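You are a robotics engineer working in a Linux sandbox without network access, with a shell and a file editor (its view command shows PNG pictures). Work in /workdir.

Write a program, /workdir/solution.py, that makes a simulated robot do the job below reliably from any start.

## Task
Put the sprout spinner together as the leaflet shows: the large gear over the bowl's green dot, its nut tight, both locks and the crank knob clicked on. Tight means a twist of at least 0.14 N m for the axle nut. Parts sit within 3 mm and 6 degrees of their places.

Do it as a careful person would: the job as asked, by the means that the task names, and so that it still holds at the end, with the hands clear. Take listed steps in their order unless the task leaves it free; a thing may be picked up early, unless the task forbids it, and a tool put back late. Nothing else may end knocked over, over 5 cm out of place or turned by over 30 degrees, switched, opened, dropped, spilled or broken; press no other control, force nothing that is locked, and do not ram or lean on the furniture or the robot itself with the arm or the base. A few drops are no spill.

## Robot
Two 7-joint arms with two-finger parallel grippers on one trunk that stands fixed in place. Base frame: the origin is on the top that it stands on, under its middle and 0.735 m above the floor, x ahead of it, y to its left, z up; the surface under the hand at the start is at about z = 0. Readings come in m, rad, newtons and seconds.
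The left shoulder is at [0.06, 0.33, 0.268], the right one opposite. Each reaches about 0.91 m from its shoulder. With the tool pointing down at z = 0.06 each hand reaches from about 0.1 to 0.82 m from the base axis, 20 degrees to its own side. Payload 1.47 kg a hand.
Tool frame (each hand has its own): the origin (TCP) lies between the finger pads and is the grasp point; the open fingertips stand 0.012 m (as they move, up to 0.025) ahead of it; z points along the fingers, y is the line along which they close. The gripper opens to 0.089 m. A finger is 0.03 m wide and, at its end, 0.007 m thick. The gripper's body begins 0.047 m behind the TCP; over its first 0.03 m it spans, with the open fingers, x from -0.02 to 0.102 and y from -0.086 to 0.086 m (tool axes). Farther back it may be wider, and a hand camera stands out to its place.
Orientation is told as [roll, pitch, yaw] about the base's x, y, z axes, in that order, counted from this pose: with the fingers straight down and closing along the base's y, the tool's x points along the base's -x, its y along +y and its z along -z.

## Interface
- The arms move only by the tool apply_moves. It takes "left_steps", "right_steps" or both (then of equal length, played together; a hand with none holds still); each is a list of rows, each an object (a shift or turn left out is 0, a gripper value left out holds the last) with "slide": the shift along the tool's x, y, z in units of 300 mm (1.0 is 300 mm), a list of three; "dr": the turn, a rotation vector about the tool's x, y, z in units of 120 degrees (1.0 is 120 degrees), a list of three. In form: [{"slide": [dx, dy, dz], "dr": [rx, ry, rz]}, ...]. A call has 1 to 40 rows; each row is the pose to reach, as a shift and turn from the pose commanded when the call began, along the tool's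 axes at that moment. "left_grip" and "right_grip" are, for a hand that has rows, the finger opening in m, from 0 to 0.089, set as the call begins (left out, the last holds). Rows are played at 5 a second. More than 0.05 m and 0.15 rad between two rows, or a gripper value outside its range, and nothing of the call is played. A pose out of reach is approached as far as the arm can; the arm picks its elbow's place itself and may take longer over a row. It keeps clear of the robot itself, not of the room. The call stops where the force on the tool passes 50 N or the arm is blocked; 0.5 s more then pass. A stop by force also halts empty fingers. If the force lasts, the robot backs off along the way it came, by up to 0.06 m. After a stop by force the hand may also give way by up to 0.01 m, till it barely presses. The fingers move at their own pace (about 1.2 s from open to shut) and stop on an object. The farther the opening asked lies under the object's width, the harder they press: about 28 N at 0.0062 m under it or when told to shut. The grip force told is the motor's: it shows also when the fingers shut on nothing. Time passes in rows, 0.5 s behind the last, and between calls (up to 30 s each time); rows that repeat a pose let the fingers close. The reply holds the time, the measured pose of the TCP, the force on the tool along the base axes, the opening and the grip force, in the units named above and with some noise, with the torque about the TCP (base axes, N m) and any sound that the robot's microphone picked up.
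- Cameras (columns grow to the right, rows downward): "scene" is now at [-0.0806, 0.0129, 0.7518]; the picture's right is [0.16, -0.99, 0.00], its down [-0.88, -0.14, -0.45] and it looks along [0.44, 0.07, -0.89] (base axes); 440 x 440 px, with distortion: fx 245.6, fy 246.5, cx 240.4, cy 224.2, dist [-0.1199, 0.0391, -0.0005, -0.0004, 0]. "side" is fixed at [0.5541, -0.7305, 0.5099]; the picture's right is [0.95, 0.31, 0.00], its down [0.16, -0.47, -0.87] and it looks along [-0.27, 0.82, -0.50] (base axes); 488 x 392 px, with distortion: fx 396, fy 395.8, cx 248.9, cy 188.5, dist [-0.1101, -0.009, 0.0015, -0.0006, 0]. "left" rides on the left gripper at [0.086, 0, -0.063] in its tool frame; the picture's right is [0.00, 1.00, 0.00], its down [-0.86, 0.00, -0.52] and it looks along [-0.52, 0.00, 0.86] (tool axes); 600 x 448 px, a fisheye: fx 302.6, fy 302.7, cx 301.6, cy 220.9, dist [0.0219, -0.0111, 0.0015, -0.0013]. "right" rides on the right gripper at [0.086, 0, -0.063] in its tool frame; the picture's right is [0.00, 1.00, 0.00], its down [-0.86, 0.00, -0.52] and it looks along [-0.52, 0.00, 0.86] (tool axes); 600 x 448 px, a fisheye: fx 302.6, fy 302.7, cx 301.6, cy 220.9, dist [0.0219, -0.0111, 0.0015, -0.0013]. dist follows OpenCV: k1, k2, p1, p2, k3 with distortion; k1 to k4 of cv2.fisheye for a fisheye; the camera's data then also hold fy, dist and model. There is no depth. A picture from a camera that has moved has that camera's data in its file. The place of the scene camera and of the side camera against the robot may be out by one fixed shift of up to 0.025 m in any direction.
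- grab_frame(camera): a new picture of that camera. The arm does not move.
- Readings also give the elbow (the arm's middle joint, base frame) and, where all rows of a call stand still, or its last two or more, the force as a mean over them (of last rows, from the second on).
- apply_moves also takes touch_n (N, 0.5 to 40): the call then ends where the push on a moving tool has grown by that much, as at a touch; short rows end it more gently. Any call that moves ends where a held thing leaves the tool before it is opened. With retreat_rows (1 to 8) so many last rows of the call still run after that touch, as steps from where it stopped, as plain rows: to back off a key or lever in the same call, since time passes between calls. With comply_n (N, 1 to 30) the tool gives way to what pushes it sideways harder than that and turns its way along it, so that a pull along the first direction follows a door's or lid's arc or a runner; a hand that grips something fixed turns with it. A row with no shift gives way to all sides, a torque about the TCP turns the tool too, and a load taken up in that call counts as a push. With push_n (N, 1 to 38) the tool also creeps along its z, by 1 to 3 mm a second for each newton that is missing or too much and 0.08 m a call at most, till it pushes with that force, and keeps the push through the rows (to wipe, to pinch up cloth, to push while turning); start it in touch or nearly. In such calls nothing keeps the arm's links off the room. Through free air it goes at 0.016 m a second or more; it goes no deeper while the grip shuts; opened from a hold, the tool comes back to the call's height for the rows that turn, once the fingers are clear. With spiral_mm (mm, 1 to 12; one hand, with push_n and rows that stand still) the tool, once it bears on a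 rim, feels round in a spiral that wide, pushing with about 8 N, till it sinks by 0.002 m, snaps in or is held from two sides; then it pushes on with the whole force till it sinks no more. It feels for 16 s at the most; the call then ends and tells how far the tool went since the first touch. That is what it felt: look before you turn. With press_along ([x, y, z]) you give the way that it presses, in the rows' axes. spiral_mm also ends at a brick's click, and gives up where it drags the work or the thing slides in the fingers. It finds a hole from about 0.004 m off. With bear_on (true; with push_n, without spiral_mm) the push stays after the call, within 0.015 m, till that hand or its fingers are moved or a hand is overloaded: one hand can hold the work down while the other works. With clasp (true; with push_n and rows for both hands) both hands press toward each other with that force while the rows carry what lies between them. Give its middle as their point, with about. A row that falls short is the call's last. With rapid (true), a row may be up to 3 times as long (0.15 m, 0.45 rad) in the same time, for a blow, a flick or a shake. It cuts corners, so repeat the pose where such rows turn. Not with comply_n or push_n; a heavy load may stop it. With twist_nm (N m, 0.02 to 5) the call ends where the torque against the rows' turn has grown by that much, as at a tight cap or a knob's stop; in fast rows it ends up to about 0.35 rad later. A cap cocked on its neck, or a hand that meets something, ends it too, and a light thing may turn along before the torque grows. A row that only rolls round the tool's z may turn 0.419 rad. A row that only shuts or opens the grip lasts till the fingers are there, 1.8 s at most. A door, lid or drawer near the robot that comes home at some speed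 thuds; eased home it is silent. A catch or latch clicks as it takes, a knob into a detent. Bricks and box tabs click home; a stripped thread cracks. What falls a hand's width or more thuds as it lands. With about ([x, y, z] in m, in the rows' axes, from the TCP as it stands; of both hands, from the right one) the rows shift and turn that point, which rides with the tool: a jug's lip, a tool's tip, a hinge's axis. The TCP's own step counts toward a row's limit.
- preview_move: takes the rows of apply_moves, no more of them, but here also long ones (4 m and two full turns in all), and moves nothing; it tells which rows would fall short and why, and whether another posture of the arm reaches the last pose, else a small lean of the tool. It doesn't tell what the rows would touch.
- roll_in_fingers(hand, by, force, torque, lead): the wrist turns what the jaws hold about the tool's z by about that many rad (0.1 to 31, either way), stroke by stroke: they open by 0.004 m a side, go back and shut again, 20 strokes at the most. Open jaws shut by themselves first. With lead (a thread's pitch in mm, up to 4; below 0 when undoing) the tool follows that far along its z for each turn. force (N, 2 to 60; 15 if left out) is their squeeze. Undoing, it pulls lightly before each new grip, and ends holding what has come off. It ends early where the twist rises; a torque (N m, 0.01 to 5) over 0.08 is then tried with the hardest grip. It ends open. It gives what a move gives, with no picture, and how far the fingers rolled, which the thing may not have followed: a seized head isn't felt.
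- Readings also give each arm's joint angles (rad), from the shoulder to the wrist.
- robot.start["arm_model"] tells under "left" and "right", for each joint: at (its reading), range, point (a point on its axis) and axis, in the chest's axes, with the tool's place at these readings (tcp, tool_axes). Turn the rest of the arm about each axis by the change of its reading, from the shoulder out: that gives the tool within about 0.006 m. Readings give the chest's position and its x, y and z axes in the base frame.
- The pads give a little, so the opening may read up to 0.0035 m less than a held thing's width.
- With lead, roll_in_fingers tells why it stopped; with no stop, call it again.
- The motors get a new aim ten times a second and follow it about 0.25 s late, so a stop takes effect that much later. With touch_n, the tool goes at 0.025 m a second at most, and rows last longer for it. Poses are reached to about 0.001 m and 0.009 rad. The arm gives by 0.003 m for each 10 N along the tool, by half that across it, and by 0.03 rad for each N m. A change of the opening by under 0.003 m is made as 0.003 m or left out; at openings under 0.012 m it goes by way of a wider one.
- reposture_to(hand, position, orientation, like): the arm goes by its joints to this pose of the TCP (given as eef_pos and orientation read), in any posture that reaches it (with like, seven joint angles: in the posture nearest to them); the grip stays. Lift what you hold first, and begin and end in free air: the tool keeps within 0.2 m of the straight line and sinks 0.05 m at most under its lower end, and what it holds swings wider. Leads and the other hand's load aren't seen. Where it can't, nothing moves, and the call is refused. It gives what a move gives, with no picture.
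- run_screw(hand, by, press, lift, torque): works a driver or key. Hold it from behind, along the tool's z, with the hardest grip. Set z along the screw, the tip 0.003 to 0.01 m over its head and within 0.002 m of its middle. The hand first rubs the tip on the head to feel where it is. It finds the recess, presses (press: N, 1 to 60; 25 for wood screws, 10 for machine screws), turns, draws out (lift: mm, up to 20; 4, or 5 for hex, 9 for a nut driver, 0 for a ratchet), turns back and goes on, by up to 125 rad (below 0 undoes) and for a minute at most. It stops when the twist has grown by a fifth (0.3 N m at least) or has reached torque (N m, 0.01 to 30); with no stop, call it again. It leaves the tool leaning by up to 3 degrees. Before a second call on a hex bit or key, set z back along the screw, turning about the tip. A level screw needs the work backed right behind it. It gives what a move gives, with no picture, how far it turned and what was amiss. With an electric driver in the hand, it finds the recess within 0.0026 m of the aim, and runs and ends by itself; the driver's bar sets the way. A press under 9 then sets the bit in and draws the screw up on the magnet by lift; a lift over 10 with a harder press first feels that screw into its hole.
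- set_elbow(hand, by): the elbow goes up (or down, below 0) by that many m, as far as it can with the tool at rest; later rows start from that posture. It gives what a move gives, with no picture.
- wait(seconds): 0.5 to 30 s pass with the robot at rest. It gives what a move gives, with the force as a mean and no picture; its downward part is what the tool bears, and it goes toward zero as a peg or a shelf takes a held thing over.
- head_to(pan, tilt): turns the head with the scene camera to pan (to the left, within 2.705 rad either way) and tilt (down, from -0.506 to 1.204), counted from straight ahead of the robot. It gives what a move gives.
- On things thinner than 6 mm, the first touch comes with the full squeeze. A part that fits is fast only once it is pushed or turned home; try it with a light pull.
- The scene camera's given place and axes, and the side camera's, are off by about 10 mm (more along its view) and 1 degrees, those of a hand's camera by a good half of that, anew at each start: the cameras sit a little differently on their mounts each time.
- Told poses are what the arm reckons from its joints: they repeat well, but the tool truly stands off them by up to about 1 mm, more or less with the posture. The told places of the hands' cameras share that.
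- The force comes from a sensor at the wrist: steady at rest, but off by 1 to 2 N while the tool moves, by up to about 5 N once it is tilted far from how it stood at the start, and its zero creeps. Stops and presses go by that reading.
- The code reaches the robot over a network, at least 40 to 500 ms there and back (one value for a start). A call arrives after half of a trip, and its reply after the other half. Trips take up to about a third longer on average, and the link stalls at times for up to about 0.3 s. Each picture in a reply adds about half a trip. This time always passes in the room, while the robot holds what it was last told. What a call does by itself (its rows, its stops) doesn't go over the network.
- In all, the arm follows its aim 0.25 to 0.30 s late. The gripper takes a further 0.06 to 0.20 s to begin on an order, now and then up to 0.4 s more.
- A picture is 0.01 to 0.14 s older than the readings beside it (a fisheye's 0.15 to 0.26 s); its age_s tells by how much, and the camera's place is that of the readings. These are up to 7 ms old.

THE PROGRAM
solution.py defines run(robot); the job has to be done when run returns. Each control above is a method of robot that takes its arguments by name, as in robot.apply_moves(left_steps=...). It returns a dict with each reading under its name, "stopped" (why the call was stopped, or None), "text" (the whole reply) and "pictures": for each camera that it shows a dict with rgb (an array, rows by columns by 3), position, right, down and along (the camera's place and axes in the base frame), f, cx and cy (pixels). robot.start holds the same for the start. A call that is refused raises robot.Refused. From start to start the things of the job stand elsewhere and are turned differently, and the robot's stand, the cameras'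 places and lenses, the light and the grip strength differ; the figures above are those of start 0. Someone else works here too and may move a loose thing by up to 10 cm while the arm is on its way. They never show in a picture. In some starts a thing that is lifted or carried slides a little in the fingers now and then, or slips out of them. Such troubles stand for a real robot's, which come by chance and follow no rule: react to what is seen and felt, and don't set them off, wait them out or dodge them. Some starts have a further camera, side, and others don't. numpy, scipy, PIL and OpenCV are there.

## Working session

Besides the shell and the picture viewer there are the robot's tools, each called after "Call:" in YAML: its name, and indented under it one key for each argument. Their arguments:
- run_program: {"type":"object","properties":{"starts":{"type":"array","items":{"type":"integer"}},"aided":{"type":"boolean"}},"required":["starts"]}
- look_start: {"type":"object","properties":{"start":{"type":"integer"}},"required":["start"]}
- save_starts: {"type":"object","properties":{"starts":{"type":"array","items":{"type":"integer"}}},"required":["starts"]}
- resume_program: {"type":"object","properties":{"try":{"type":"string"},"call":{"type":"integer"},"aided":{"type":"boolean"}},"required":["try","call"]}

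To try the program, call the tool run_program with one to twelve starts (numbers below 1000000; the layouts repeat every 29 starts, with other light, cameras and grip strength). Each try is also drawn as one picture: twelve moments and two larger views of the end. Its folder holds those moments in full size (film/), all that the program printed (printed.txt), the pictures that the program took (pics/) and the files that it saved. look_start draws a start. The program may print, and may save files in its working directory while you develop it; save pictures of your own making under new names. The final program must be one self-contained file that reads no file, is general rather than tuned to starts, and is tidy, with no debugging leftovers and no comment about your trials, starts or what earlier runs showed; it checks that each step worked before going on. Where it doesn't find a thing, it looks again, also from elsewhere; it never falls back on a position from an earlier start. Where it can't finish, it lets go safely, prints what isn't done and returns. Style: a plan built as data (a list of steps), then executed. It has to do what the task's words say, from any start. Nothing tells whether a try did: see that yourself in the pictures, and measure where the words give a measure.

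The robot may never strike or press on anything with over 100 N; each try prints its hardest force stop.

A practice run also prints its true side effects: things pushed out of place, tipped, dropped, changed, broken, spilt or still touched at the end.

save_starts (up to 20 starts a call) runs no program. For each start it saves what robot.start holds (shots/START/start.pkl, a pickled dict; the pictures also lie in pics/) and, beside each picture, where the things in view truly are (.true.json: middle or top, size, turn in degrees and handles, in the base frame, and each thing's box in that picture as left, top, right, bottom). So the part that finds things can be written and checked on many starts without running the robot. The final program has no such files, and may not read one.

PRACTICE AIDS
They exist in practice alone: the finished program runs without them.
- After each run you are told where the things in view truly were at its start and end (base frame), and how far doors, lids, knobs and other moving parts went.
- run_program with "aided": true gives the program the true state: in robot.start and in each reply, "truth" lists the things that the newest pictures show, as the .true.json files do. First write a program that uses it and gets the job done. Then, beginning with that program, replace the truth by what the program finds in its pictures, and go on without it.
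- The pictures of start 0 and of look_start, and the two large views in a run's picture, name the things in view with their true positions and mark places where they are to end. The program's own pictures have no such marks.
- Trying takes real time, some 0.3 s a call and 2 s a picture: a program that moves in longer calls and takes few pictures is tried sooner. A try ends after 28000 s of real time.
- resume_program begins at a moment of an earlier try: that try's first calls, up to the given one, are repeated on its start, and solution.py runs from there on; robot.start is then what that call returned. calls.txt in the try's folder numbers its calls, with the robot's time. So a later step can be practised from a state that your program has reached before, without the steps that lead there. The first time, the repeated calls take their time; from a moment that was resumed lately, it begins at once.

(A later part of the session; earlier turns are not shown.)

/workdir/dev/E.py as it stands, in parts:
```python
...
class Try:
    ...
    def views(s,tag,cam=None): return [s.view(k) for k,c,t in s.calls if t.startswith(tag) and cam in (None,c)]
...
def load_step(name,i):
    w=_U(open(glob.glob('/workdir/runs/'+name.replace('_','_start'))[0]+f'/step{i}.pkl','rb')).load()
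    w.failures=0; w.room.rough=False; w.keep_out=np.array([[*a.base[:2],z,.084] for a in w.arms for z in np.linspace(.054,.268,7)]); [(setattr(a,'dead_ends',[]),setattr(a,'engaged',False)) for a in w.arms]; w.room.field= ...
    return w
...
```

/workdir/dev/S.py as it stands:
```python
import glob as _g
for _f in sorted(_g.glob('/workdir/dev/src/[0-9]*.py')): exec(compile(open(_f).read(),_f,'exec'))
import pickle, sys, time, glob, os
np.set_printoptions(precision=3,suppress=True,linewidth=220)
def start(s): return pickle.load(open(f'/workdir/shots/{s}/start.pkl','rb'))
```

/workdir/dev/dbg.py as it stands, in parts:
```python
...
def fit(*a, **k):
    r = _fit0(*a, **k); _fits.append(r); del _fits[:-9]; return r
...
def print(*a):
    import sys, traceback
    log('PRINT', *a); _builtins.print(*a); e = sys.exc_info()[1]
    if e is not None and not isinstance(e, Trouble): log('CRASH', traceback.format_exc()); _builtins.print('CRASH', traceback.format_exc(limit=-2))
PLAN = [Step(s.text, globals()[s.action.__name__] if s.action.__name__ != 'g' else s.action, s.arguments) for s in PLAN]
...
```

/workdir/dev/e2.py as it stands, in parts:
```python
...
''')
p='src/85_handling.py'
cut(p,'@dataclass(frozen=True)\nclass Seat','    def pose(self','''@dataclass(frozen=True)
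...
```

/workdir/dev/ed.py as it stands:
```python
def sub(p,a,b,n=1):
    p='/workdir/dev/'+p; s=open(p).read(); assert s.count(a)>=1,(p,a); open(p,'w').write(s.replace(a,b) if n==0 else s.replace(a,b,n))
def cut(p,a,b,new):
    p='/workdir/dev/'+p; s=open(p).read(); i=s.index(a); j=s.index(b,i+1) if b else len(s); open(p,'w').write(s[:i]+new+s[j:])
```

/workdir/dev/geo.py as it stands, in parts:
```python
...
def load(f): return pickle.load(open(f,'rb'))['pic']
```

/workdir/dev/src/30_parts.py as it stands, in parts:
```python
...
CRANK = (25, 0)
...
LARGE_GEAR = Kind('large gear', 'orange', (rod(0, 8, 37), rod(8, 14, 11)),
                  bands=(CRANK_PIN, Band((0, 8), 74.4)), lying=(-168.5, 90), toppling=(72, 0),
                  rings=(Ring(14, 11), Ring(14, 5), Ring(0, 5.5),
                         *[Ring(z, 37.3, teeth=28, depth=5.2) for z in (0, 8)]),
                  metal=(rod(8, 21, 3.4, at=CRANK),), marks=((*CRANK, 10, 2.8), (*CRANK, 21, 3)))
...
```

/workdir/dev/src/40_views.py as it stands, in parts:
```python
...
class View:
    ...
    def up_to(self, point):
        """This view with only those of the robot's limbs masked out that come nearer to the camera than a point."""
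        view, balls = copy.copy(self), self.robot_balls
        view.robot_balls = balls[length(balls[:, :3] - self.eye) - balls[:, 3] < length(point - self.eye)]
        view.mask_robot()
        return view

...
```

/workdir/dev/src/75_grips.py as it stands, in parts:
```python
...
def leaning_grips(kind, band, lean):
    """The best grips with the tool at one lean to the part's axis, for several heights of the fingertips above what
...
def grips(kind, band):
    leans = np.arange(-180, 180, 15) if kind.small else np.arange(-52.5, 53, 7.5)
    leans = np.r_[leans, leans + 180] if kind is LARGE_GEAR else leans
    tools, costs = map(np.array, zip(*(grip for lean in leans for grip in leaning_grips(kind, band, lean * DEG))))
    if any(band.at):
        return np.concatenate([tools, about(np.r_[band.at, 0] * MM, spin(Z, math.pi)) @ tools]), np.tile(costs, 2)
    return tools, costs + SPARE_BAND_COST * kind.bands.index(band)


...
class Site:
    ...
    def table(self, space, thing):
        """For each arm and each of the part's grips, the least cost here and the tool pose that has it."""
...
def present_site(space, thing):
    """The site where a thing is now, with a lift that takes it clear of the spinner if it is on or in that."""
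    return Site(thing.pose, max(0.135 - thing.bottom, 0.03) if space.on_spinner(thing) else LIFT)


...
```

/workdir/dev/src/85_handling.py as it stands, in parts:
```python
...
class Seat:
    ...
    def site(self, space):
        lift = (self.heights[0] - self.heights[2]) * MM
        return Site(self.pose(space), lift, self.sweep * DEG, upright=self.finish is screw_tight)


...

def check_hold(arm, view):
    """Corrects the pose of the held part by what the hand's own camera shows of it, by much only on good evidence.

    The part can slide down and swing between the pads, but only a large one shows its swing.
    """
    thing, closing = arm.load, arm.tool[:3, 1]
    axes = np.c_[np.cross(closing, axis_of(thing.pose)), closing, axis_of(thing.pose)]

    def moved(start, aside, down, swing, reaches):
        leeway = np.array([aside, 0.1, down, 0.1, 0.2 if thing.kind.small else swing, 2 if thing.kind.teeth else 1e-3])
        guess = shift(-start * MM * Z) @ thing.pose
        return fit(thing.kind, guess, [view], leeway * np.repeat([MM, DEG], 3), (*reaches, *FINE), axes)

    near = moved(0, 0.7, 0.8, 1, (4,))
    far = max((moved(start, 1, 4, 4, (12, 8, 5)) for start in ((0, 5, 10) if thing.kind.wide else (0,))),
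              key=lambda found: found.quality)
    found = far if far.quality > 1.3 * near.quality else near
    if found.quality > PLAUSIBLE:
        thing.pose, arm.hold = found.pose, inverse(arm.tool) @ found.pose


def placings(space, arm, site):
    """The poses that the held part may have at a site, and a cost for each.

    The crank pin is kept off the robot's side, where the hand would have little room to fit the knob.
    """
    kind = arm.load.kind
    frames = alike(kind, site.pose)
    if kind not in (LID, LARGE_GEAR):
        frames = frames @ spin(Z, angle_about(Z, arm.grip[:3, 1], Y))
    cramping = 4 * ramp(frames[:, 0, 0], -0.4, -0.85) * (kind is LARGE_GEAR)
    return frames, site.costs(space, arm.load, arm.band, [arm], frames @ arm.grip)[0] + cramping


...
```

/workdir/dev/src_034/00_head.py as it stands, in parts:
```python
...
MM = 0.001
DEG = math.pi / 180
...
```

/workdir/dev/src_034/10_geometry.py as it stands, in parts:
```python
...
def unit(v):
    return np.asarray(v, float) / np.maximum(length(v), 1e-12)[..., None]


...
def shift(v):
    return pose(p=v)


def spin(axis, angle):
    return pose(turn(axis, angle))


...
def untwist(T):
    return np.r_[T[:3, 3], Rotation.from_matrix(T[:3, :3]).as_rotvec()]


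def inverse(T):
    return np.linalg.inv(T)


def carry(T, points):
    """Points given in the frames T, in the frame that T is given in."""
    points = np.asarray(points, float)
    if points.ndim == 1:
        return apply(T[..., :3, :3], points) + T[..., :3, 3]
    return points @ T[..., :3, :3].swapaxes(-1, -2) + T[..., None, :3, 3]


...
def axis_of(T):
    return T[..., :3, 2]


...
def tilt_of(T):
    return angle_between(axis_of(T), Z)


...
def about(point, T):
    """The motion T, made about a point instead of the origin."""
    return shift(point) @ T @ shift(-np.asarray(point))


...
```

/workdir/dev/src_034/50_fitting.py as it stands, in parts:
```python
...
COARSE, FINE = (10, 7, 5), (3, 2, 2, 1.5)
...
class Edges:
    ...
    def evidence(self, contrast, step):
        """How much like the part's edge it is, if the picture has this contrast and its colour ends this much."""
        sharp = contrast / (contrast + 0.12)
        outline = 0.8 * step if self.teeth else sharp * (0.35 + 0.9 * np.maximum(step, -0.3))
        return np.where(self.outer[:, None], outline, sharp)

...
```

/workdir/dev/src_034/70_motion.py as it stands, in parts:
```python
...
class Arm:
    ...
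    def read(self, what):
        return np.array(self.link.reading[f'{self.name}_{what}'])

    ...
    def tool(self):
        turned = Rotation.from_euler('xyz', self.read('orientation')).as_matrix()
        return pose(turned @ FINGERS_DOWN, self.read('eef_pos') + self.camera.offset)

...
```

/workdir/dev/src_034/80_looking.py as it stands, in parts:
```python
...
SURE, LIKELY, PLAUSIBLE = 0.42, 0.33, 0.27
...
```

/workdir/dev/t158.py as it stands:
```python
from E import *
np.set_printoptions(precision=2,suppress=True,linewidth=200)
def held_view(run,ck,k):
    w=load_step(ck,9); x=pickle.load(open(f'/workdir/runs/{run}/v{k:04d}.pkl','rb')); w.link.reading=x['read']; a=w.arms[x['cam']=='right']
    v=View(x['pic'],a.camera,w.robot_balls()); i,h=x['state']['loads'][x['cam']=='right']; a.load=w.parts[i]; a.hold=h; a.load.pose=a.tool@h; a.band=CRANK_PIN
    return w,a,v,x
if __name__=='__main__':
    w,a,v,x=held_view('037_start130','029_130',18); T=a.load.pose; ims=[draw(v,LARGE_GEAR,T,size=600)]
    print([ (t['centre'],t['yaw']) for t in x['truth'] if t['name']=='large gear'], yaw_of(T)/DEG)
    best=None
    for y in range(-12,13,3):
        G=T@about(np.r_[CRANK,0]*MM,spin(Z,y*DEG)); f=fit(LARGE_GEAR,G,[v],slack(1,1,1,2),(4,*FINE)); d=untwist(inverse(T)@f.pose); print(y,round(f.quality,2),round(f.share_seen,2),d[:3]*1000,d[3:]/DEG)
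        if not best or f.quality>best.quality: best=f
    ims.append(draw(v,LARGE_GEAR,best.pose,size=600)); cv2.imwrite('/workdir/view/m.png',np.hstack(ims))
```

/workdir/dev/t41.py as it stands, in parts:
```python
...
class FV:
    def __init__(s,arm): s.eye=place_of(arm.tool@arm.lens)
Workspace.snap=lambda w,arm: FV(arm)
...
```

View /workdir/view/m.png

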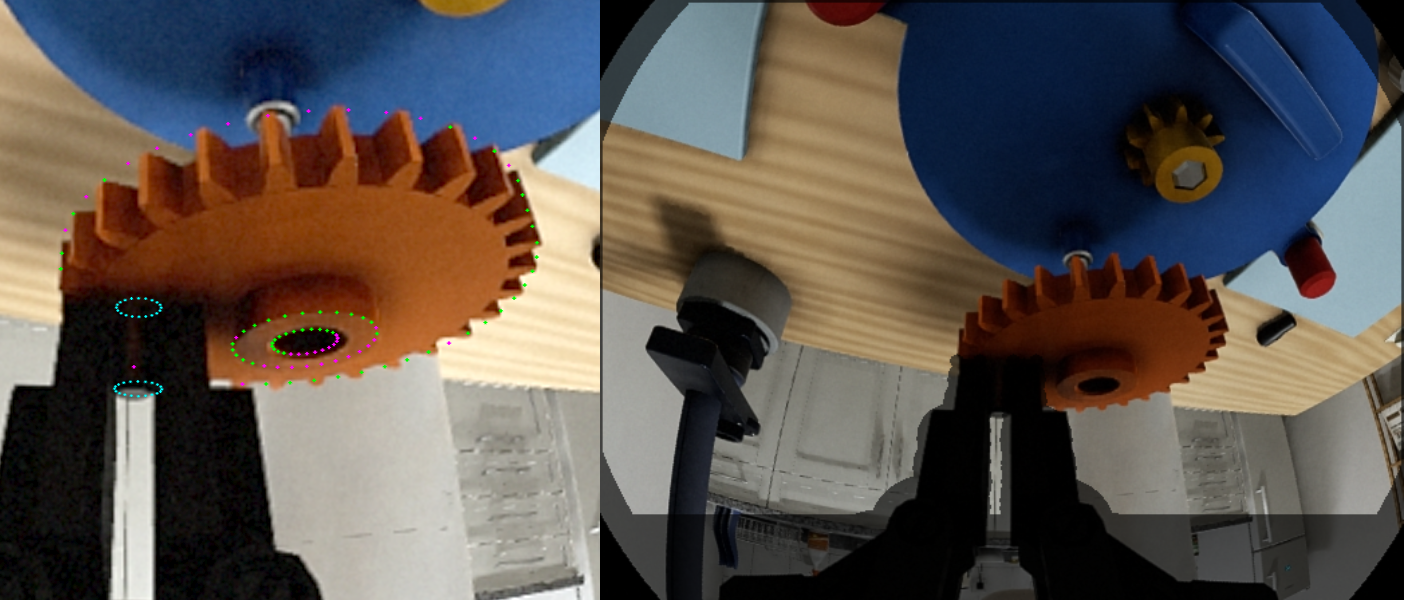

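```bash
cd /workdir/dev; cat > e1.py <<'EOF'
from ed import *
cut('src/85_handling.py','def check_hold(arm, view):','def placings(','''def check_hold(arm, view):
    """Corrects the pose of the held part by what the hand's own camera shows of it, by much only on good evidence.

    The part can slide down and swing between the pads, but only a large one shows its swing. The large gear's teeth
    would mislead a wide search, so it gets many narrow ones.
    """
    thing, kind, closing = arm.load, arm.load.kind, arm.tool[:3, 1]
    axes = np.c_[np.cross(closing, axis_of(thing.pose)), closing, axis_of(thing.pose)]
    view, across = (view.up_to(thing.middle), 0.5) if kind is LARGE_GEAR else (view, 0.1)

    def moved(slid, swung, aside, down, swing, reaches):
        leeway = np.array([aside, across, down, 0.1, 0.2 if kind.small else swing, 2 if kind.teeth else 1e-3])
        guess = shift(-slid * MM * Z) @ about(thing.middle, spin(closing, swung * DEG)) @ thing.pose
        return fit(kind, guess, [view], leeway * np.repeat([MM, DEG], 3), (*reaches, *FINE), axes)

    near = moved(0, 0, 0.7, 0.8, 1, (4,))
    if kind is LARGE_GEAR:
        others = [moved(slid, swung, 1, 1, 2, (4,)) for slid in range(0, 9, 2) for swung in range(-12, 13, 4)]
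    else:
        others = [moved(slid, 0, 1, 4, 4, (12, 8, 5)) for slid in ((0, 5, 10) if kind.wide else (0,))]
    far = max(others, key=lambda found: found.quality)
    found = far if far.quality > 1.3 * near.quality else near
    if found.quality > PLAUSIBLE:
        thing.pose, arm.hold = found.pose, inverse(arm.tool) @ found.pose


''')
EOF
cat ed.py; python e1.py; grep -n -A3 "^def placings" src/85_handling.py; cat > t160.py <<'EOF'
from t158 import *
import re as _re
log=open('/workdir/runs/037_start130/log.txt').read()
ks=[int(n) for n,c,t in _re.findall(r'#(\d+) snap (\w+) ?(.*)',log) if t in ('mount','put_down')]
F=[]; f0=fit
import S
def fit2(*a,**k): r=f0(*a,**k); F.append(r); return r
check_hold.__globals__['fit']=fit2
for k in ks[:4]:
    w,a,v,x=held_view('037_start130','029_130',k); T=a.load.pose
    for d,s in ((0,0),(3,0),(5,3),(7,-6),(4,10)):
        G=shift(d*MM*Z)@about(carry(T,np.r_[CRANK,15]*MM),spin(a.tool[:3,1],s*DEG))@T; a.load.pose=G; a.hold=inverse(a.tool)@G; F.clear(); t0=time.time(); check_hold(a,v); e=untwist(inverse(T)@a.load.pose)
        print(k,d,s,'near %.2f best %.2f'%(F[0].quality,max(f.quality for f in F)),e[:3]*1000,e[3:]/DEG,'%.1fs'%(time.time()-t0))
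EOF
python t160.py
```

```text
def sub(p,a,b,n=1):
    p='/workdir/dev/'+p; s=open(p).read(); assert s.count(a)>=1,(p,a); open(p,'w').write(s.replace(a,b) if n==0 else s.replace(a,b,n))
def cut(p,a,b,new):
    p='/workdir/dev/'+p; s=open(p).read(); i=s.index(a); j=s.index(b,i+1) if b else len(s); open(p,'w').write(s[:i]+new+s[j:])
122:def placings(space, arm, site):
123-    """The poses that the held part may have at a site, and a cost for each.
124-
125-    The crank pin is kept off the robot's side, where the hand would have little room to fit the knob.
18 0 0 near 0.29 best 0.30 [-1.31 -0.7  -0.4 ] [-0.75 -0.   -0.11] 0.3s
18 3 0 near 0.14 best 0.34 [-1.36 -0.37 -0.57] [-1.89 -0.02  0.12] 0.3s
18 5 3 near 0.07 best 0.33 [-1.36 -1.13  0.91] [-3.63 -0.01  0.01] 0.3s
18 7 -6 near 0.12 best 0.32 [-1.17  0.37 -0.81] [-1.24 -0.01  0.08] 0.3s
18 4 10 near 0.18 best 0.32 [-0.31 -2.75  1.82] [-5.47 -0.04 -0.27] 0.3s
62 0 0 near 0.58 best 0.60 [-0.22  0.75  0.46] [-0.18  0.   -0.06] 0.3s
62 3 0 near 0.56 best 0.60 [ 0.1  -0.01  1.23] [-0.47 -0.01  0.06] 0.3s
62 5 3 near 0.15 best 0.60 [-0.27  0.95  0.22] [-0.23  0.   -0.09] 0.3s
62 7 -6 near 0.16 best 0.60 [-0.33  1.15 -0.02] [-0.26  0.03 -0.13] 0.3s
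62 4 10 near 0.22 best 0.57 [-0.18  0.59  0.62] [-0.21 -0.01 -0.06] 0.3s
88 0 0 near 0.56 best 0.58 [-0.17  0.3  -0.71] [-0.12 -0.02 -0.06] 0.4s
88 3 0 near 0.15 best 0.58 [-0.4   0.87 -1.19] [ 0.25 -0.01 -0.1 ] 0.4s
88 5 3 near 0.18 best 0.58 [-0.26  0.55 -1.01] [-0.11 -0.01 -0.14] 0.4s
88 7 -6 near 0.15 best 0.58 [-0.48  1.06 -1.33] [ 0.4  -0.01 -0.08] 0.3s
88 4 10 near 0.21 best 0.58 [-0.26  0.54 -1.02] [-0.11 -0.03 -0.16] 0.3s
124 0 0 near 0.60 best 0.60 [-0.35  0.11 -0.51] [ 0.03 -0.01 -0.47] 0.3s
124 3 0 near 0.15 best 0.59 [-0.47  0.51 -0.76] [ 0.47 -0.05 -0.53] 0.3s
124 5 3 near 0.14 best 0.59 [-0.4   0.31 -0.7 ] [ 0.12 -0.04 -0.52] 0.3s
124 7 -6 near 0.13 best 0.60 [-0.51  0.64 -0.9 ] [ 0.43  0.01 -0.49] 0.3s
124 4 10 near 0.17 best 0.59 [-0.33  0.16 -0.64] [-0.06 -0.1  -0.57] 0.3s
```

```bash
cd /workdir/dev; cat > t161.py <<'EOF'
from E import *
def lean(G): return int(round(math.atan2(-(G[:3,2]@np.cross(G[:3,1],Z)),-G[2,2])/DEG))
k=LARGE_GEAR
seat=[s for s in PLAN if s.text.startswith('large gear')][0].arguments[0]
G=np.concatenate([grips(k,b)[0] for b in k.bands]); HC=np.concatenate([grips(k,b)[1] for b in k.bands]); pin=np.arange(len(G))<len(grips(k,k.bands[0])[0])
el=np.degrees(np.arcsin(abs(unit(carry(G,np.array([.086,0,-.063]))-.008*Z)[:,2]))); L=np.array([lean(g) for g in G])
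import re as _re
for nm in ['028_%d'%n for n in range(116,128)]+['029_%d'%n for n in range(128,140)]:
    w=load_step(nm,9); t=[t for t in w.loose if t.kind is k][0]
    tr=Try(nm); v=[v for v in tr.views('take_hold') if v.state and len(v.state['mounted'])==7][0]; t.pose=[T for n,T in v.state['parts'] if n=='large gear'][0]
    here=present_site(w,t).table(w,t)[0]; there=seat.site(w).table(w,t)[0]; tot=(here+there+HC).min(0)
    def b(m): 
        c=np.where(m,tot,np.inf); i=c.argmin(); return f'{c[i]:5.1f} lean {L[i]:3d} el {el[i]:2.0f}'
    print(nm,(t.middle*1000).round(),'tilt %3.0f'%(tilt_of(t.pose)/DEG),'| pin low',b(pin&(el<29)),'| pin high',b(pin&(el>=29)),'| rim',b(~pin))
EOF
python t161.py
```

```text
Traceback (most recent call last):
  File "/workdir/dev/t161.py", line 10, in <module>
    tr=Try(nm); v=[v for v in tr.views('take_hold') if v.state and len(v.state['mounted'])==7][0]; t.pose=[T for n,T in v.state['parts'] if n=='large gear'][0]
                  ~~~~~~~~~~~~~~~~~~~~~~~~~~~~~~~~~~~~~~~~~~~~~~~~~~~~~~~~~~~~~~~~~~~~~~~~~~~~^^^
IndexError: list index out of range
```

```bash
cd /workdir/dev; sed -i "s/tr.views('take_hold') if/tr.views('take_hold')+tr.views('pick_up') if/" t161.py; python t161.py
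```

```text
028_116 [ 198. -144.   17.] tilt   0 | pin low   2.7 lean -23 el 27 | pin high   2.0 lean  -7 el 40 | rim   6.2 lean   0 el 41
028_117 [ 236. -296.   17.] tilt   0 | pin low   3.9 lean -38 el 14 | pin high   4.6 lean  -7 el 40 | rim   8.3 lean  30 el 68
028_118 [ 163. -154.   11.] tilt   9 | pin low   2.8 lean -23 el 27 | pin high   2.8 lean  30 el 69 | rim   7.2 lean  30 el 68
028_119 [ 204. -404.   14.] tilt  14 | pin low   inf lean -52 el  1 | pin high   inf lean -52 el  1 | rim   9.2 lean  38 el 76
028_120 [ 143. -463.   11.] tilt   9 | pin low   3.2 lean -38 el 14 | pin high   3.4 lean  30 el 69 | rim   8.6 lean  30 el 68
028_121 [ 161. -433.   11.] tilt   9 | pin low   6.9 lean -38 el 14 | pin high   inf lean -52 el  1 | rim  12.3 lean  38 el 76
028_122 [ 239. -230.   17.] tilt   0 | pin low   2.4 lean -23 el 27 | pin high   2.6 lean -15 el 33 | rim   7.6 lean -23 el 23
028_123 [ 156. -562.   13.] tilt  11 | pin low   inf lean -52 el  1 | pin high   2.2 lean   7 el 52 | rim   6.8 lean -15 el 30
028_124 [ 112. -468.   11.] tilt   8 | pin low   4.4 lean -30 el 21 | pin high   4.8 lean  38 el 75 | rim  10.5 lean  38 el 76
028_125 [ 178. -397.   14.] tilt  12 | pin low   6.5 lean -38 el 14 | pin high   inf lean -52 el  1 | rim  15.0 lean  45 el 84
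028_126 [ 158. -481.   12.] tilt  10 | pin low   4.8 lean -38 el 14 | pin high   4.3 lean  45 el 79 | rim   8.0 lean  30 el 68
028_127 [ 138. -108.   12.] tilt   9 | pin low   2.8 lean -30 el 21 | pin high   2.8 lean  30 el 69 | rim   7.6 lean  30 el 68
029_128 [448. 154.   7.] tilt   0 | pin low   inf lean -52 el  1 | pin high   inf lean -52 el  1 | rim   8.1 lean  30 el 68
029_129 [ 326. -580.   11.] tilt   9 | pin low   2.3 lean -23 el 27 | pin high   1.9 lean -15 el 33 | rim   7.3 lean -15 el 30
029_130 [ 131. -576.   11.] tilt   9 | pin low   2.3 lean -23 el 27 | pin high   2.4 lean  23 el 64 | rim   6.8 lean -15 el 30
029_131 [ 164. -435.   12.] tilt  10 | pin low   4.1 lean -38 el 14 | pin high   3.8 lean  38 el 75 | rim   9.3 lean  38 el 76
029_132 [ 129. -205.   12.] tilt  11 | pin low   4.3 lean -30 el 21 | pin high   4.2 lean  38 el 75 | rim   9.5 lean  30 el 68
029_133 [ 245. -522.   17.] tilt   0 | pin low   2.3 lean -23 el 27 | pin high   2.1 lean -15 el 33 | rim   6.8 lean   0 el 41
029_134 [ 203. -305.   17.] tilt   0 | pin low   3.2 lean -23 el 27 | pin high   3.6 lean  45 el 79 | rim   8.3 lean  38 el 76
029_135 [126.  74.  11.] tilt   9 | pin low   inf lean -52 el  1 | pin high   inf lean -52 el  1 | rim   8.1 lean  38 el 76
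029_136 [ 204. -509.   17.] tilt   0 | pin low   2.3 lean -23 el 27 | pin high   2.1 lean -15 el 33 | rim   7.3 lean -15 el 30
029_137 [ 164. -443.   11.] tilt   9 | pin low   3.7 lean -30 el 21 | pin high   3.3 lean  38 el 75 | rim   8.8 lean  38 el 76
029_138 [ 257. -574.   17.] tilt   0 | pin low   2.4 lean -23 el 27 | pin high   1.6 lean   0 el 44 | rim   6.7 lean   0 el 41
029_139 [ 168. -394.   14.] tilt  13 | pin low   4.7 lean -45 el  7 | pin high   inf lean -52 el  1 | rim  11.2 lean -45 el  0
```

```bash
cd /workdir/dev; cat > e1.py <<'EOF'
from ed import *
sub('src/75_grips.py','''    leans = np.r_[leans, leans + 180] if kind is LARGE_GEAR else leans
    tools, costs = map(np.array, zip(*(grip for lean in leans for grip in leaning_grips(kind, band, lean * DEG))))
''','''    leans = np.r_[leans, leans + 180] if kind is LARGE_GEAR else leans
    tools, costs = map(np.array, zip(*(grip for lean in leans for grip in leaning_grips(kind, band, lean * DEG))))
    if kind is LARGE_GEAR:  # Its teeth do not show well to a camera that leans down toward them.
        costs += tools[:, 2, 0] < -0.3
''')
EOF
python e1.py; awk 'length>120' src/*.py; (timeout 500 python t41.py 119 120 121 124 125 130 2>&1 | cut -c1-420 > /tmp/a.txt & timeout 500 python t41.py 133 138 139 116 128 135 2>&1 | cut -c1-420 > /tmp/b.txt; wait); cat /tmp/a.txt /tmp/b.txt
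```

```text
Traceback (most recent call last):
  File "/workdir/dev/t41.py", line 77, in <module>
    object.__setattr__(s2,'site',seat.site); mount(w,s2); break
                                             ~~~~~^^^^^^
  File "/workdir/dev/src/85_handling.py", line 428, in mount
    target = aim(space, arm, seat)
  File "/workdir/dev/src/85_handling.py", line 410, in aim
    check_hold(arm, view)
    ~~~~~~~~~~^^^^^^^^^^^
  File "/workdir/dev/src/85_handling.py", line 104, in check_hold
    view, across = (view.up_to(thing.middle), 0.5) if kind is LARGE_GEAR else (view, 0.1)
                    ^^^^^^^^^^
AttributeError: 'FV' object has no attribute 'up_to'
Traceback (most recent call last):
  File "/workdir/dev/t41.py", line 77, in <module>
    object.__setattr__(s2,'site',seat.site); mount(w,s2); break
                                             ~~~~~^^^^^^
  File "/workdir/dev/src/85_handling.py", line 428, in mount
    target = aim(space, arm, seat)
  File "/workdir/dev/src/85_handling.py", line 410, in aim
    check_hold(arm, view)
    ~~~~~~~~~~^^^^^^^^^^^
  File "/workdir/dev/src/85_handling.py", line 104, in check_hold
    view, across = (view.up_to(thing.middle), 0.5) if kind is LARGE_GEAR else (view, 0.1)
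                    ^^^^^^^^^^
AttributeError: 'FV' object has no attribute 'up_to'
```

```bash
cd /workdir/dev; sed -i 's/    def __init__(s,arm): s.eye=place_of(arm.tool@arm.lens)/&\n    def up_to(s,p): return s/' t41.py; (timeout 550 python t41.py 119 120 121 124 125 130 2>&1 | cut -c1-520 > /tmp/a.txt & timeout 550 python t41.py 133 138 139 116 128 135 2>&1 | cut -c1-520 > /tmp/b.txt; wait); cat /tmp/a.txt /tmp/b.txt
```

```text
119 sim 616 cpu 76 baske:r a7 u-1 d5 t7 | drive:r a8 u0 d12 t4 | lid:r a0 u-0 d11 t0 | lock:r a0 u0 d6 t0 | lock:r a-15 u0 d3 t15 | small:r* a105 u3 d5 t16 RELAY112 [20s] | small:l* a-60 u-7 d6 t52 RELAY45 [19s] | small:l a-0 u-5 d4 t0 | large:r* a38 u-13 d1 t24 [6s] | nut:r a-30 u-0 d7 t30 RELAY0 [6s] | nut:l a-0 u0 d12 t0 | knob:r a60 u8 d1 t30 [4s] setbacks 0
   pin -138 max q1 1.29 [array([0.42, 0.12, 0.36]), array([ 0.35, -0.41,  0.36])]
120 sim 455 cpu 16 baske:l a7 u-1 d5 t7 | drive:r a-30 u-0 d10 t30 | lid:r a-0 u0 d11 t0 | lock:r a-0 u-0 d6 t0 | lock:r a-0 u0 d6 t0 | small:l a0 u-5 d4 t0 | large:r a38 u-11 d3 t29 | nut:r a0 u0 d12 t0 | knob:r a60 u9 d4 t30 setbacks 0
   pin 40 max q1 1.27 [array([0.42, 0.12, 0.36]), array([ 0.47, -0.22,  0.36])]
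121 sim 605 cpu 59 baske:l a8 u-1 d5 t8 | drive:r a-37 u0 d8 t37 | lid:r a0 u-0 d11 t0 | lock:l a-30 u10 d4 t30 | lock:r a-15 u0 d3 t15 | small:l a-0 u5 d4 t0 | large:r* a150 u10 d5 t30 RELAY169 [18s] | large:l* a135 u0 d8 t35 RELAY72 [22s] | large:l a-0 u-3 d5 t0 | nut:r a-0 u-0 d12 t0 | knob:r a60 u8 d1 t31 setbacks 0
   pin 106 max q1 1.34 [array([0.42, 0.12, 0.36]), array([ 0.47, -0.22,  0.36])]
124 sim 433 cpu 15 baske:l a7 u-1 d4 t7 | drive:r a-0 u0 d12 t0 | lid:r a-0 u-0 d11 t0 | lock:r a-0 u0 d6 t0 | lock:r a-30 u10 d5 t30 | small:r a0 u5 d4 t0 | large:r a37 u-11 d3 t46 | nut:r a-0 u0 d12 t0 | knob:r a75 u3 d3 t15 setbacks 0
   pin 60 max q1 1.30 [array([0.42, 0.12, 0.36]), array([ 0.35, -0.25,  0.55])]
125 sim 476 cpu 20 baske:r a8 u-1 d5 t8 | drive:l a7 u-0 d12 t7 | lid:r a-0 u0 d11 t0 | lock:r a-15 u-0 d2 t15 | lock:l a-30 u11 d2 t30 | small:r a-30 u12 d3 t30 | large:r a-38 u11 d3 t36 | nut:r a-30 u0 d7 t30 RELAY0 [4s] | nut:l a0 u-0 d12 t0 | knob:r a60 u9 d4 t30 setbacks 0
   pin -57 max q1 1.71 [array([0.42, 0.12, 0.36]), array([ 0.35, -0.25,  0.36])]
Traceback (most recent call last):
  File "/workdir/dev/t41.py", line 69, in <module>
    m,w=world(n); OUT=[]; t0=time.time()
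        ~~~~~^^^
  File "/workdir/dev/t41.py", line 22, in world
    st=pickle.load(open(os.path.dirname(d).replace('033_','032_')+'/start.pkl','rb')); m=M(G,st); m.r={k:v for k,v in w.link.reading.items() if k!='pictures'}; w.link.robot=m
                                                                                         ~^^^^^^
  File "/workdir/dev/mock.py", line 9, in __init__
    s.lens={h:np.linalg.inv(s.tool(h))@G['told_frame'](st['pictures'][h]) for h in s.c}
                                                       ~~~~~~~~~~~~~~^^^
KeyError: 'left'
133 sim 501 cpu 37 baske:r a7 u-1 d4 t7 | drive:r a-7 u0 d12 t4 | lid:r a-0 u0 d11 t0 | lock:r a-30 u11 d2 t30 | lock:l a0 u-0 d6 t0 | small:l a-15 u-3 d2 t15 | large:r a-15 u3 d1 t15 [5s] | nut:r a-30 u-0 d7 t30 RELAY0 [6s] | nut:l a0 u-0 d12 t0 | knob:r a-75 u-3 d4 t29 [4s] setbacks 0
   pin 97 max q1 1.28 [array([0.42, 0.12, 0.36]), array([ 0.35, -0.41,  0.55])]
138 sim 546 cpu 39 baske:r a7 u-1 d5 t7 | drive:l a-0 u0 d12 t0 | lid:r a-0 u0 d11 t0 | lock:r a-15 u-0 d2 t15 | lock:r a165 u-9 d-0 t15 RELAY115 [12s] | lock:l a90 u-8 d5 t0 | small:l a0 u5 d4 t0 | large:r a0 u-3 d5 t0 | nut:r a-30 u-6 d3 t30 RELAY0 [4s] | nut:l a0 u0 d12 t0 | knob:r a-90 u-0 d4 t10 RELAY90 [4s] | knob:r a-75 u-3 d3 t15 setbacks 0
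   pin 65 max q1 1.24 [array([0.42, 0.12, 0.36]), array([ 0.36, -0.33,  0.55])]
139 sim 133 cpu 4 !!no grip on the basket leads to its seat | !!no grip on the basket leads to its seat | !!no grip on the basket leads to its seat | !!no grip on the basket leads to its seat | !!no grip on the basket leads to its seat setbacks 0
   withdraw 
116 sim 482 cpu 20 baske:l a7 u-1 d5 t8 | drive:l a-0 u-0 d12 t0 | lid:l a0 u0 d11 t0 | lock:r a-30 u10 d4 t30 | lock:l a-30 u11 d2 t30 | small:r a-15 u-3 d2 t15 | large:l a-7 u2 d2 t7 | nut:r a-0 u-0 d12 t0 | knob:r a-120 u9 d4 t30 RELAY90 [5s] | knob:r a75 u3 d4 t15 setbacks 0
   pin -92 max q1 1.26 [array([0.35, 0.41, 0.36]), array([ 0.35, -0.25,  0.36])]
128 sim 508 cpu 26 baske:l a15 u-4 d4 t15 | drive:l a-8 u-0 d12 t7 | lid:l a-0 u0 d11 t0 | lock:l a-0 u-0 d6 t0 | lock:l a-90 u0 d4 t5 RELAY90 [5s] | lock:l a-45 u-8 d1 t45 | small:l a0 u5 d4 t0 | large:l* a23 u-12 d1 t22 | nut:l a0 u0 d12 t0 | knob:l a-75 u-3 d3 t15 setbacks 0
   pin 71 max q1 1.24 [array([0.35, 0.25, 0.36]), array([ 0.42, -0.12,  0.36])]
135 sim 517 cpu 41 baske:l a15 u-4 d4 t11 | drive:l a-7 u0 d12 t1 | lid:l a-0 u0 d11 t0 | lock:l a-45 u-8 d1 t45 | lock:l a-15 u-0 d2 t15 | small:l a0 u5 d4 t0 | large:r* a142 u11 d3 t28 RELAY72 [22s] | large:l a-7 u2 d2 t8 | nut:l a0 u-0 d12 t0 | knob:l a-90 u-0 d5 t5 setbacks 1
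   pin -96 max q1 1.27 [array([0.32, 0.18, 0.36]), array([ 0.47, -0.22,  0.36])]
```

```bash
cd /workdir; cp -r dev/src dev/src_038; python dev/build.py; wc -l solution.py; python -c "import ast;ast.parse(open('solution.py').read())"; ls runs | tail -20; cat dev/build.py
```

```text
2546 lines
2545 solution.py
032_start153
032_start154
032_start155
032_start157
033_start150
034_start162
034_start163
034_start164
034_start165
034_start166
034_start167
034_start168
034_start169
034_start170
034_start171
034_start172
034_start173
035_start168
036_start168
037_start130
import sys,glob,os
def source(extra=()):
    files=sorted(glob.glob('/workdir/dev/src/[0-9]*.py'))
    return '\n\n'.join(open(f).read() for f in files+list(extra))
if __name__=='__main__':
    s=source(sys.argv[1:]); open('/workdir/solution.py','w').write(s); compile(s,'solution.py','exec'); print(len(s.split('\n')),'lines')
```

```bash
cd /workdir; cat dev/src/90_plan.py
```

```text
# ---------------------------------------------------------------- the plan

ATTEMPTS = 10


@dataclass(frozen=True)
class Step:
    text: str
    action: object
    arguments: tuple = ()


def fitting(text, *seat, **more):
    return Step(text, mount, (Seat(*seat, **more),))


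NUT_SEAT = Seat(NUT, LID, AXLE, (135, 115, 111), screw_tight, sweep=NUT_SWEEP, travel=6.5)
PLAN = [
    Step('look over the table', first_look),
    Step('calibrate the hand cameras', calibrate_cameras),
    Step('find the bowl and its green dot', find_green_dot),
    fitting('basket onto the centre pin', BASKET, BOWL, (0, 0), (120, 24, 10), rest),
    fitting('drive disc onto the basket', DISC, BOWL, (0, 0), (120, 71, 64), rest),
    fitting('lid on, its axle over the green dot', LID, BOWL, (0, 0), (130, 110, 85.6), rest),
    fitting('click the first lock on', LOCK, LID, EARS[0], (125, 103, 92), click, travel=1.5),
    fitting('click the second lock on', LOCK, LID, EARS[1], (125, 103, 92), click, travel=1.5),
    Step('slide the spinner out if it stands too close for turning the nut', bring_within_reach, (NUT_SEAT,)),
    fitting('small gear onto the shaft', SMALL_GEAR, LID, (0, 0), (132, 110, 90), rest, sweep=35),
    fitting('large gear onto the axle', LARGE_GEAR, LID, AXLE, (135, 115, 90), rest, sweep=8),
    Step('screw the nut tight', mount, (NUT_SEAT,)),
    fitting('click the knob onto the crank pin', KNOB, LARGE_GEAR, CRANK, (155, 111, 99.5), click, travel=1.5),
    Step('take the hands clear', withdraw),
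]


def carry_out(space, step):
    """Tries a step, clearing up after each failure and searching for what is lost. Tells whether it was done."""
    for space.failures in range(ATTEMPTS):
        try:
            recover(space)
            search_table(space)
            step.action(space, *step.arguments)
            return True
        except Exception as trouble:
            print(f'{step.text}: {trouble}')
    return False


def run(robot):
    space = Workspace(robot)
    for index, step in enumerate(PLAN):
        if not carry_out(space, step):
            give_up(space)
            print('Not done:', '; '.join(step.text for step in PLAN[index:]))
            return
    print('The spinner is put together.')
```

```bash
cd /workdir; python dev/build.py /workdir/dev/rec.py /workdir/dev/dbg.py; cat dev/dbg.py | head -120; df -h /workdir | tail -1
```

```text
2699 lines
# ---- practice only: tracing
_R = None
_NAMES = {'bowl': 'spinner bowl', 'basket': 'spinner basket', 'drive disc': 'drive disc', 'lid': 'spinner lid', 'small gear': 'small gear',
          'large gear': 'large gear', 'lock': 'lid lock', 'nut': 'axle nut', 'knob': 'black crank knob'}
_truth = {}
def _vs(thing, T=None):
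    T = thing.pose if T is None else T
    mid = carry(T, thing.kind.middle); s = f'{thing.kind.name} mid{np.round(mid * 1000, 1).tolist()} tilt {tilt_of(T) / DEG:.1f} yaw {yaw_of(T) / DEG:.1f}'
    c = [t for t in _truth.get('t', []) if t['name'].startswith(_NAMES.get(thing.kind.name, '?'))]
    if c:
        t = min(c, key=lambda t: length(np.array(t.get('centre', t.get('middle', [9, 9, 9]))) - mid))
        if 'centre' in t: s += f" ERR{np.round((carry(T, Z * (thing.kind.skin[:, 2].max() / 2)) - t['centre']) * 1000, 1).tolist()} ttilt {t.get('tilt', 0)} tyaw {t.get('yaw')}"
    return s
def _trace(name, after=None, owner=None):
    f = getattr(owner, name) if owner else globals()[name]
    def g(*a, **k):
        old = _R.tag; _R.tag = name if not owner else old; t0 = _time.process_time()
        if not owner: log(f'> {name}', *[x.kind.name for x in a if hasattr(x, 'kind')], *[x.name for x in a if isinstance(x, Arm)])
        try: r = f(*a, **k)
        except Trouble as e:
            log(f'< {name} TROUBLE {e}'); raise
        finally: _R.tag = old
        if after: log(f'< {name} cpu {_time.process_time() - t0:.1f}', after(r, *a, **k))
        return r
    g.__name__ = name
    if owner: setattr(owner, name, g)
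    else: globals()[name] = g
    return g
def _grip(r, space, thing, seat):
    arm, band, tool, site = r; g = inverse(thing.pose) @ tool; k = thing.kind
    c = carry(inverse(g), np.array([*band.at, np.mean(band.z)]) * MM)
    return (f"{arm.name} {'SPARE ' * k.bands.index(band)}a{math.atan2(-(g[:3, 2] @ np.cross(g[:3, 1], Z)), -g[2, 2]) / DEG:.0f} u{c[0] * 1000:.0f} d{(fingertip(band.shut) - c[2]) * 1000:.1f} "
            f"t{tilt_of(tool @ spin(X, math.pi)) / DEG:.0f} " + ('SEAT' if site is seat else f'RELAY{tilt_of(site.pose) / DEG:.0f} {np.round(place_of(site.pose), 3).tolist()}'))
_fits = []
_fit0 = fit
def fit(*a, **k):
    r = _fit0(*a, **k); _fits.append(r); del _fits[:-9]; return r
def _last(): return f'q {_fits[-1].quality:.2f} seen {_fits[-1].share_seen:.2f}'
_refine0 = refine
def refine(kind, T, views, leeway, **k):
    r = _refine0(kind, T, views, leeway, **k)
    if _R.tag in ('inspect', 'find_spinner', 'find_crank_pin') and (_R.tag != 'inspect' or leeway[2] < MM): log(f'   refine q {r.quality:.2f} seen {r.share_seen:.2f}', _vs(Thing(kind, r.pose)))
    return r
_hold0 = check_hold
def check_hold(arm, view):
    h0 = arm.hold; _fits.clear(); _hold0(arm, view); d = untwist(inverse(h0) @ arm.hold)
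    log('< check_hold', f'q {_fits[0].quality:.2f} seen {_fits[0].share_seen:.2f} far {max(f.quality for f in _fits[1:]):.2f}', 'change', np.round(np.r_[d[:3] * 1000, d[3:] / DEG], 1).tolist(), _vs(arm.load))
_marks0 = mark_evidence
def mark_evidence(kind, T, views):
    r = _marks0(kind, T, views)
    if _R.tag == 'find_crank_pin': log('   marks', np.round(np.sort(r[1])[-3:], 2).tolist())
    return r
_snap0 = Workspace.snap
def _snap(space, arm):
    _R.state = lambda: {'parts': [(t.kind.name, t.pose) for t in space.parts], 'mounted': [space.parts.index(t) for t in space.mounted],
                        'boards': [(b.kind.solids[0].core, b.pose) for b in space.boards],
                        'loads': [(space.parts.index(a.load) if a.load else None, a.hold) for a in space.arms],
                        'offsets': [a.camera.offset for a in space.arms], 'fallen': [t.fallen for t in space.parts]}
    return _snap0(space, arm)
Workspace.snap = _snap
_trace('chart_table', lambda r, space: ''.join('\n     ' + _vs(t) for t in space.parts))
_trace('calibrate', lambda r, space, arm, bowl: f'{np.round(untwist(arm.camera.mount) * 1000, 1).tolist()}')
_trace('locate', lambda r, space, thing: _vs(thing))
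_trace('best_nearby', lambda r, space, thing, views: f'q {r.quality:.2f} ' + _vs(thing, r.pose))
_trace('next_move', _grip)
_trace('best_slide', lambda r, space, seat: f'{np.round(r * 1000).tolist()}')
_trace('take_hold')
_trace('pick_up', lambda r, space, thing, arm, band, tool: _last() + ' ' + _vs(thing))
_trace('check_spinner', lambda r, space, view: f'{r} ' + _last() + ' ' + _vs(spinner_body(space), _fits[-1].pose))
_trace('find_crank_pin', lambda r, space: _vs(space.mounted_part(LARGE_GEAR)))
_trace('calibrate_cameras', lambda r, space: f'{np.round(space.arms[0].camera.offset * 1000, 2).tolist()}')
_trace('inspect', lambda r, space, thing, seat: _vs(thing))
_trace('slide_on', lambda r, arm, seat, target: f'{r} short {(arm.load.pose[2, 3] - target[2, 3]) * 1000:.1f} off {np.round(place_of(arm.load.pose - target)[:2] * 1000, 1).tolist()}')
for _n in ('put_down', 'carry_to', 'let_go', 'find_spinner', 'tell_ends_apart', 'photograph_table', 'push_with_fingertips', 'lift_clear', 'give_up', 'recognise_aloft'): _trace(_n)
_trace('travel', owner=Workspace)
_carry_out0 = carry_out
class _P(_pickle.Pickler):
    def persistent_id(self, o):
        if isinstance(o, Kind) and o.name != 'board': return o.name
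        if isinstance(o, Recorder): return 'robot'
class _U(_pickle.Unpickler):
    def persistent_load(self, i): return _R if i == 'robot' else next(k for k in (*PARTS, POLE, FLANGE, BOARD) if k.name == i)
    def find_class(self, m, n): return globals()[n] if n in ('Workspace', 'Link', 'Arm', 'Chain', 'Camera', 'Thing', 'Kind', 'Solid', 'Room', 'View', 'Band') else super().find_class(m, n)
def carry_out(space, step):
    i = PLAN.index(step); log(f'=== STEP {i} {step.text} call {_R.n} t={space.link.reading["time"]:.0f}'); _R.tag = step.action.__name__
    if i >= 3:
        try:
            keep = space.overview, space.link.reading, space.room.field
            space.overview, space.link.reading, space.room.field = [], {k: v for k, v in keep[1].items() if k != 'pictures'}, None
            _P(open(f'step{i}.pkl', 'wb')).dump(space)
        except Exception as e: log('checkpoint failed', e)
        space.overview, space.link.reading, space.room.field = keep
    return _carry_out0(space, step)
def print(*a):
    import sys, traceback
    log('PRINT', *a); _builtins.print(*a); e = sys.exc_info()[1]
    if e is not None and not isinstance(e, Trouble): log('CRASH', traceback.format_exc()); _builtins.print('CRASH', traceback.format_exc(limit=-2))
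PLAN = [Step(s.text, globals()[s.action.__name__] if s.action.__name__ != 'g' else s.action, s.arguments) for s in PLAN]
_run0 = run
def run(robot):
    global _R, PLAN
    import sys, types, traceback
    m = types.ModuleType(__name__); m.__dict__.update(globals()); sys.modules.setdefault(__name__, m)
    _R = Recorder(robot); _R.on_truth = lambda t: _truth.update(t=t)
    _pickle.dump(robot.start, open('start.pkl', 'wb'))
    try:
        if 'RESUME' not in globals(): return _run0(_R)
        space = _U(open(RESUME[0], 'rb')).load(); space.link.reading = robot.start; [setattr(a, 'engaged', False) for a in space.arms]
        _l = np.arange(0, TALLEST + 0.2, CELL); space.room.field = (ndimage.distance_transform_edt((space.room.heights[..., None] <= _l) & (space.room.within_walls(.04)[..., None] | (_l < TALLEST))) - 0.5) * CELL
        for step in PLAN[RESUME[1]:RESUME[2]]:
            if not carry_out(space, step): return print('not done')
    except Exception:
        log(traceback.format_exc()); _builtins.print(traceback.format_exc(limit=-3))
    finally: log(f'=== END t={_R.last["time"]:.0f} wall {_time.time() - _R.t0:.0f}')
/dev/vda        252G   16G   67G  19% /
```

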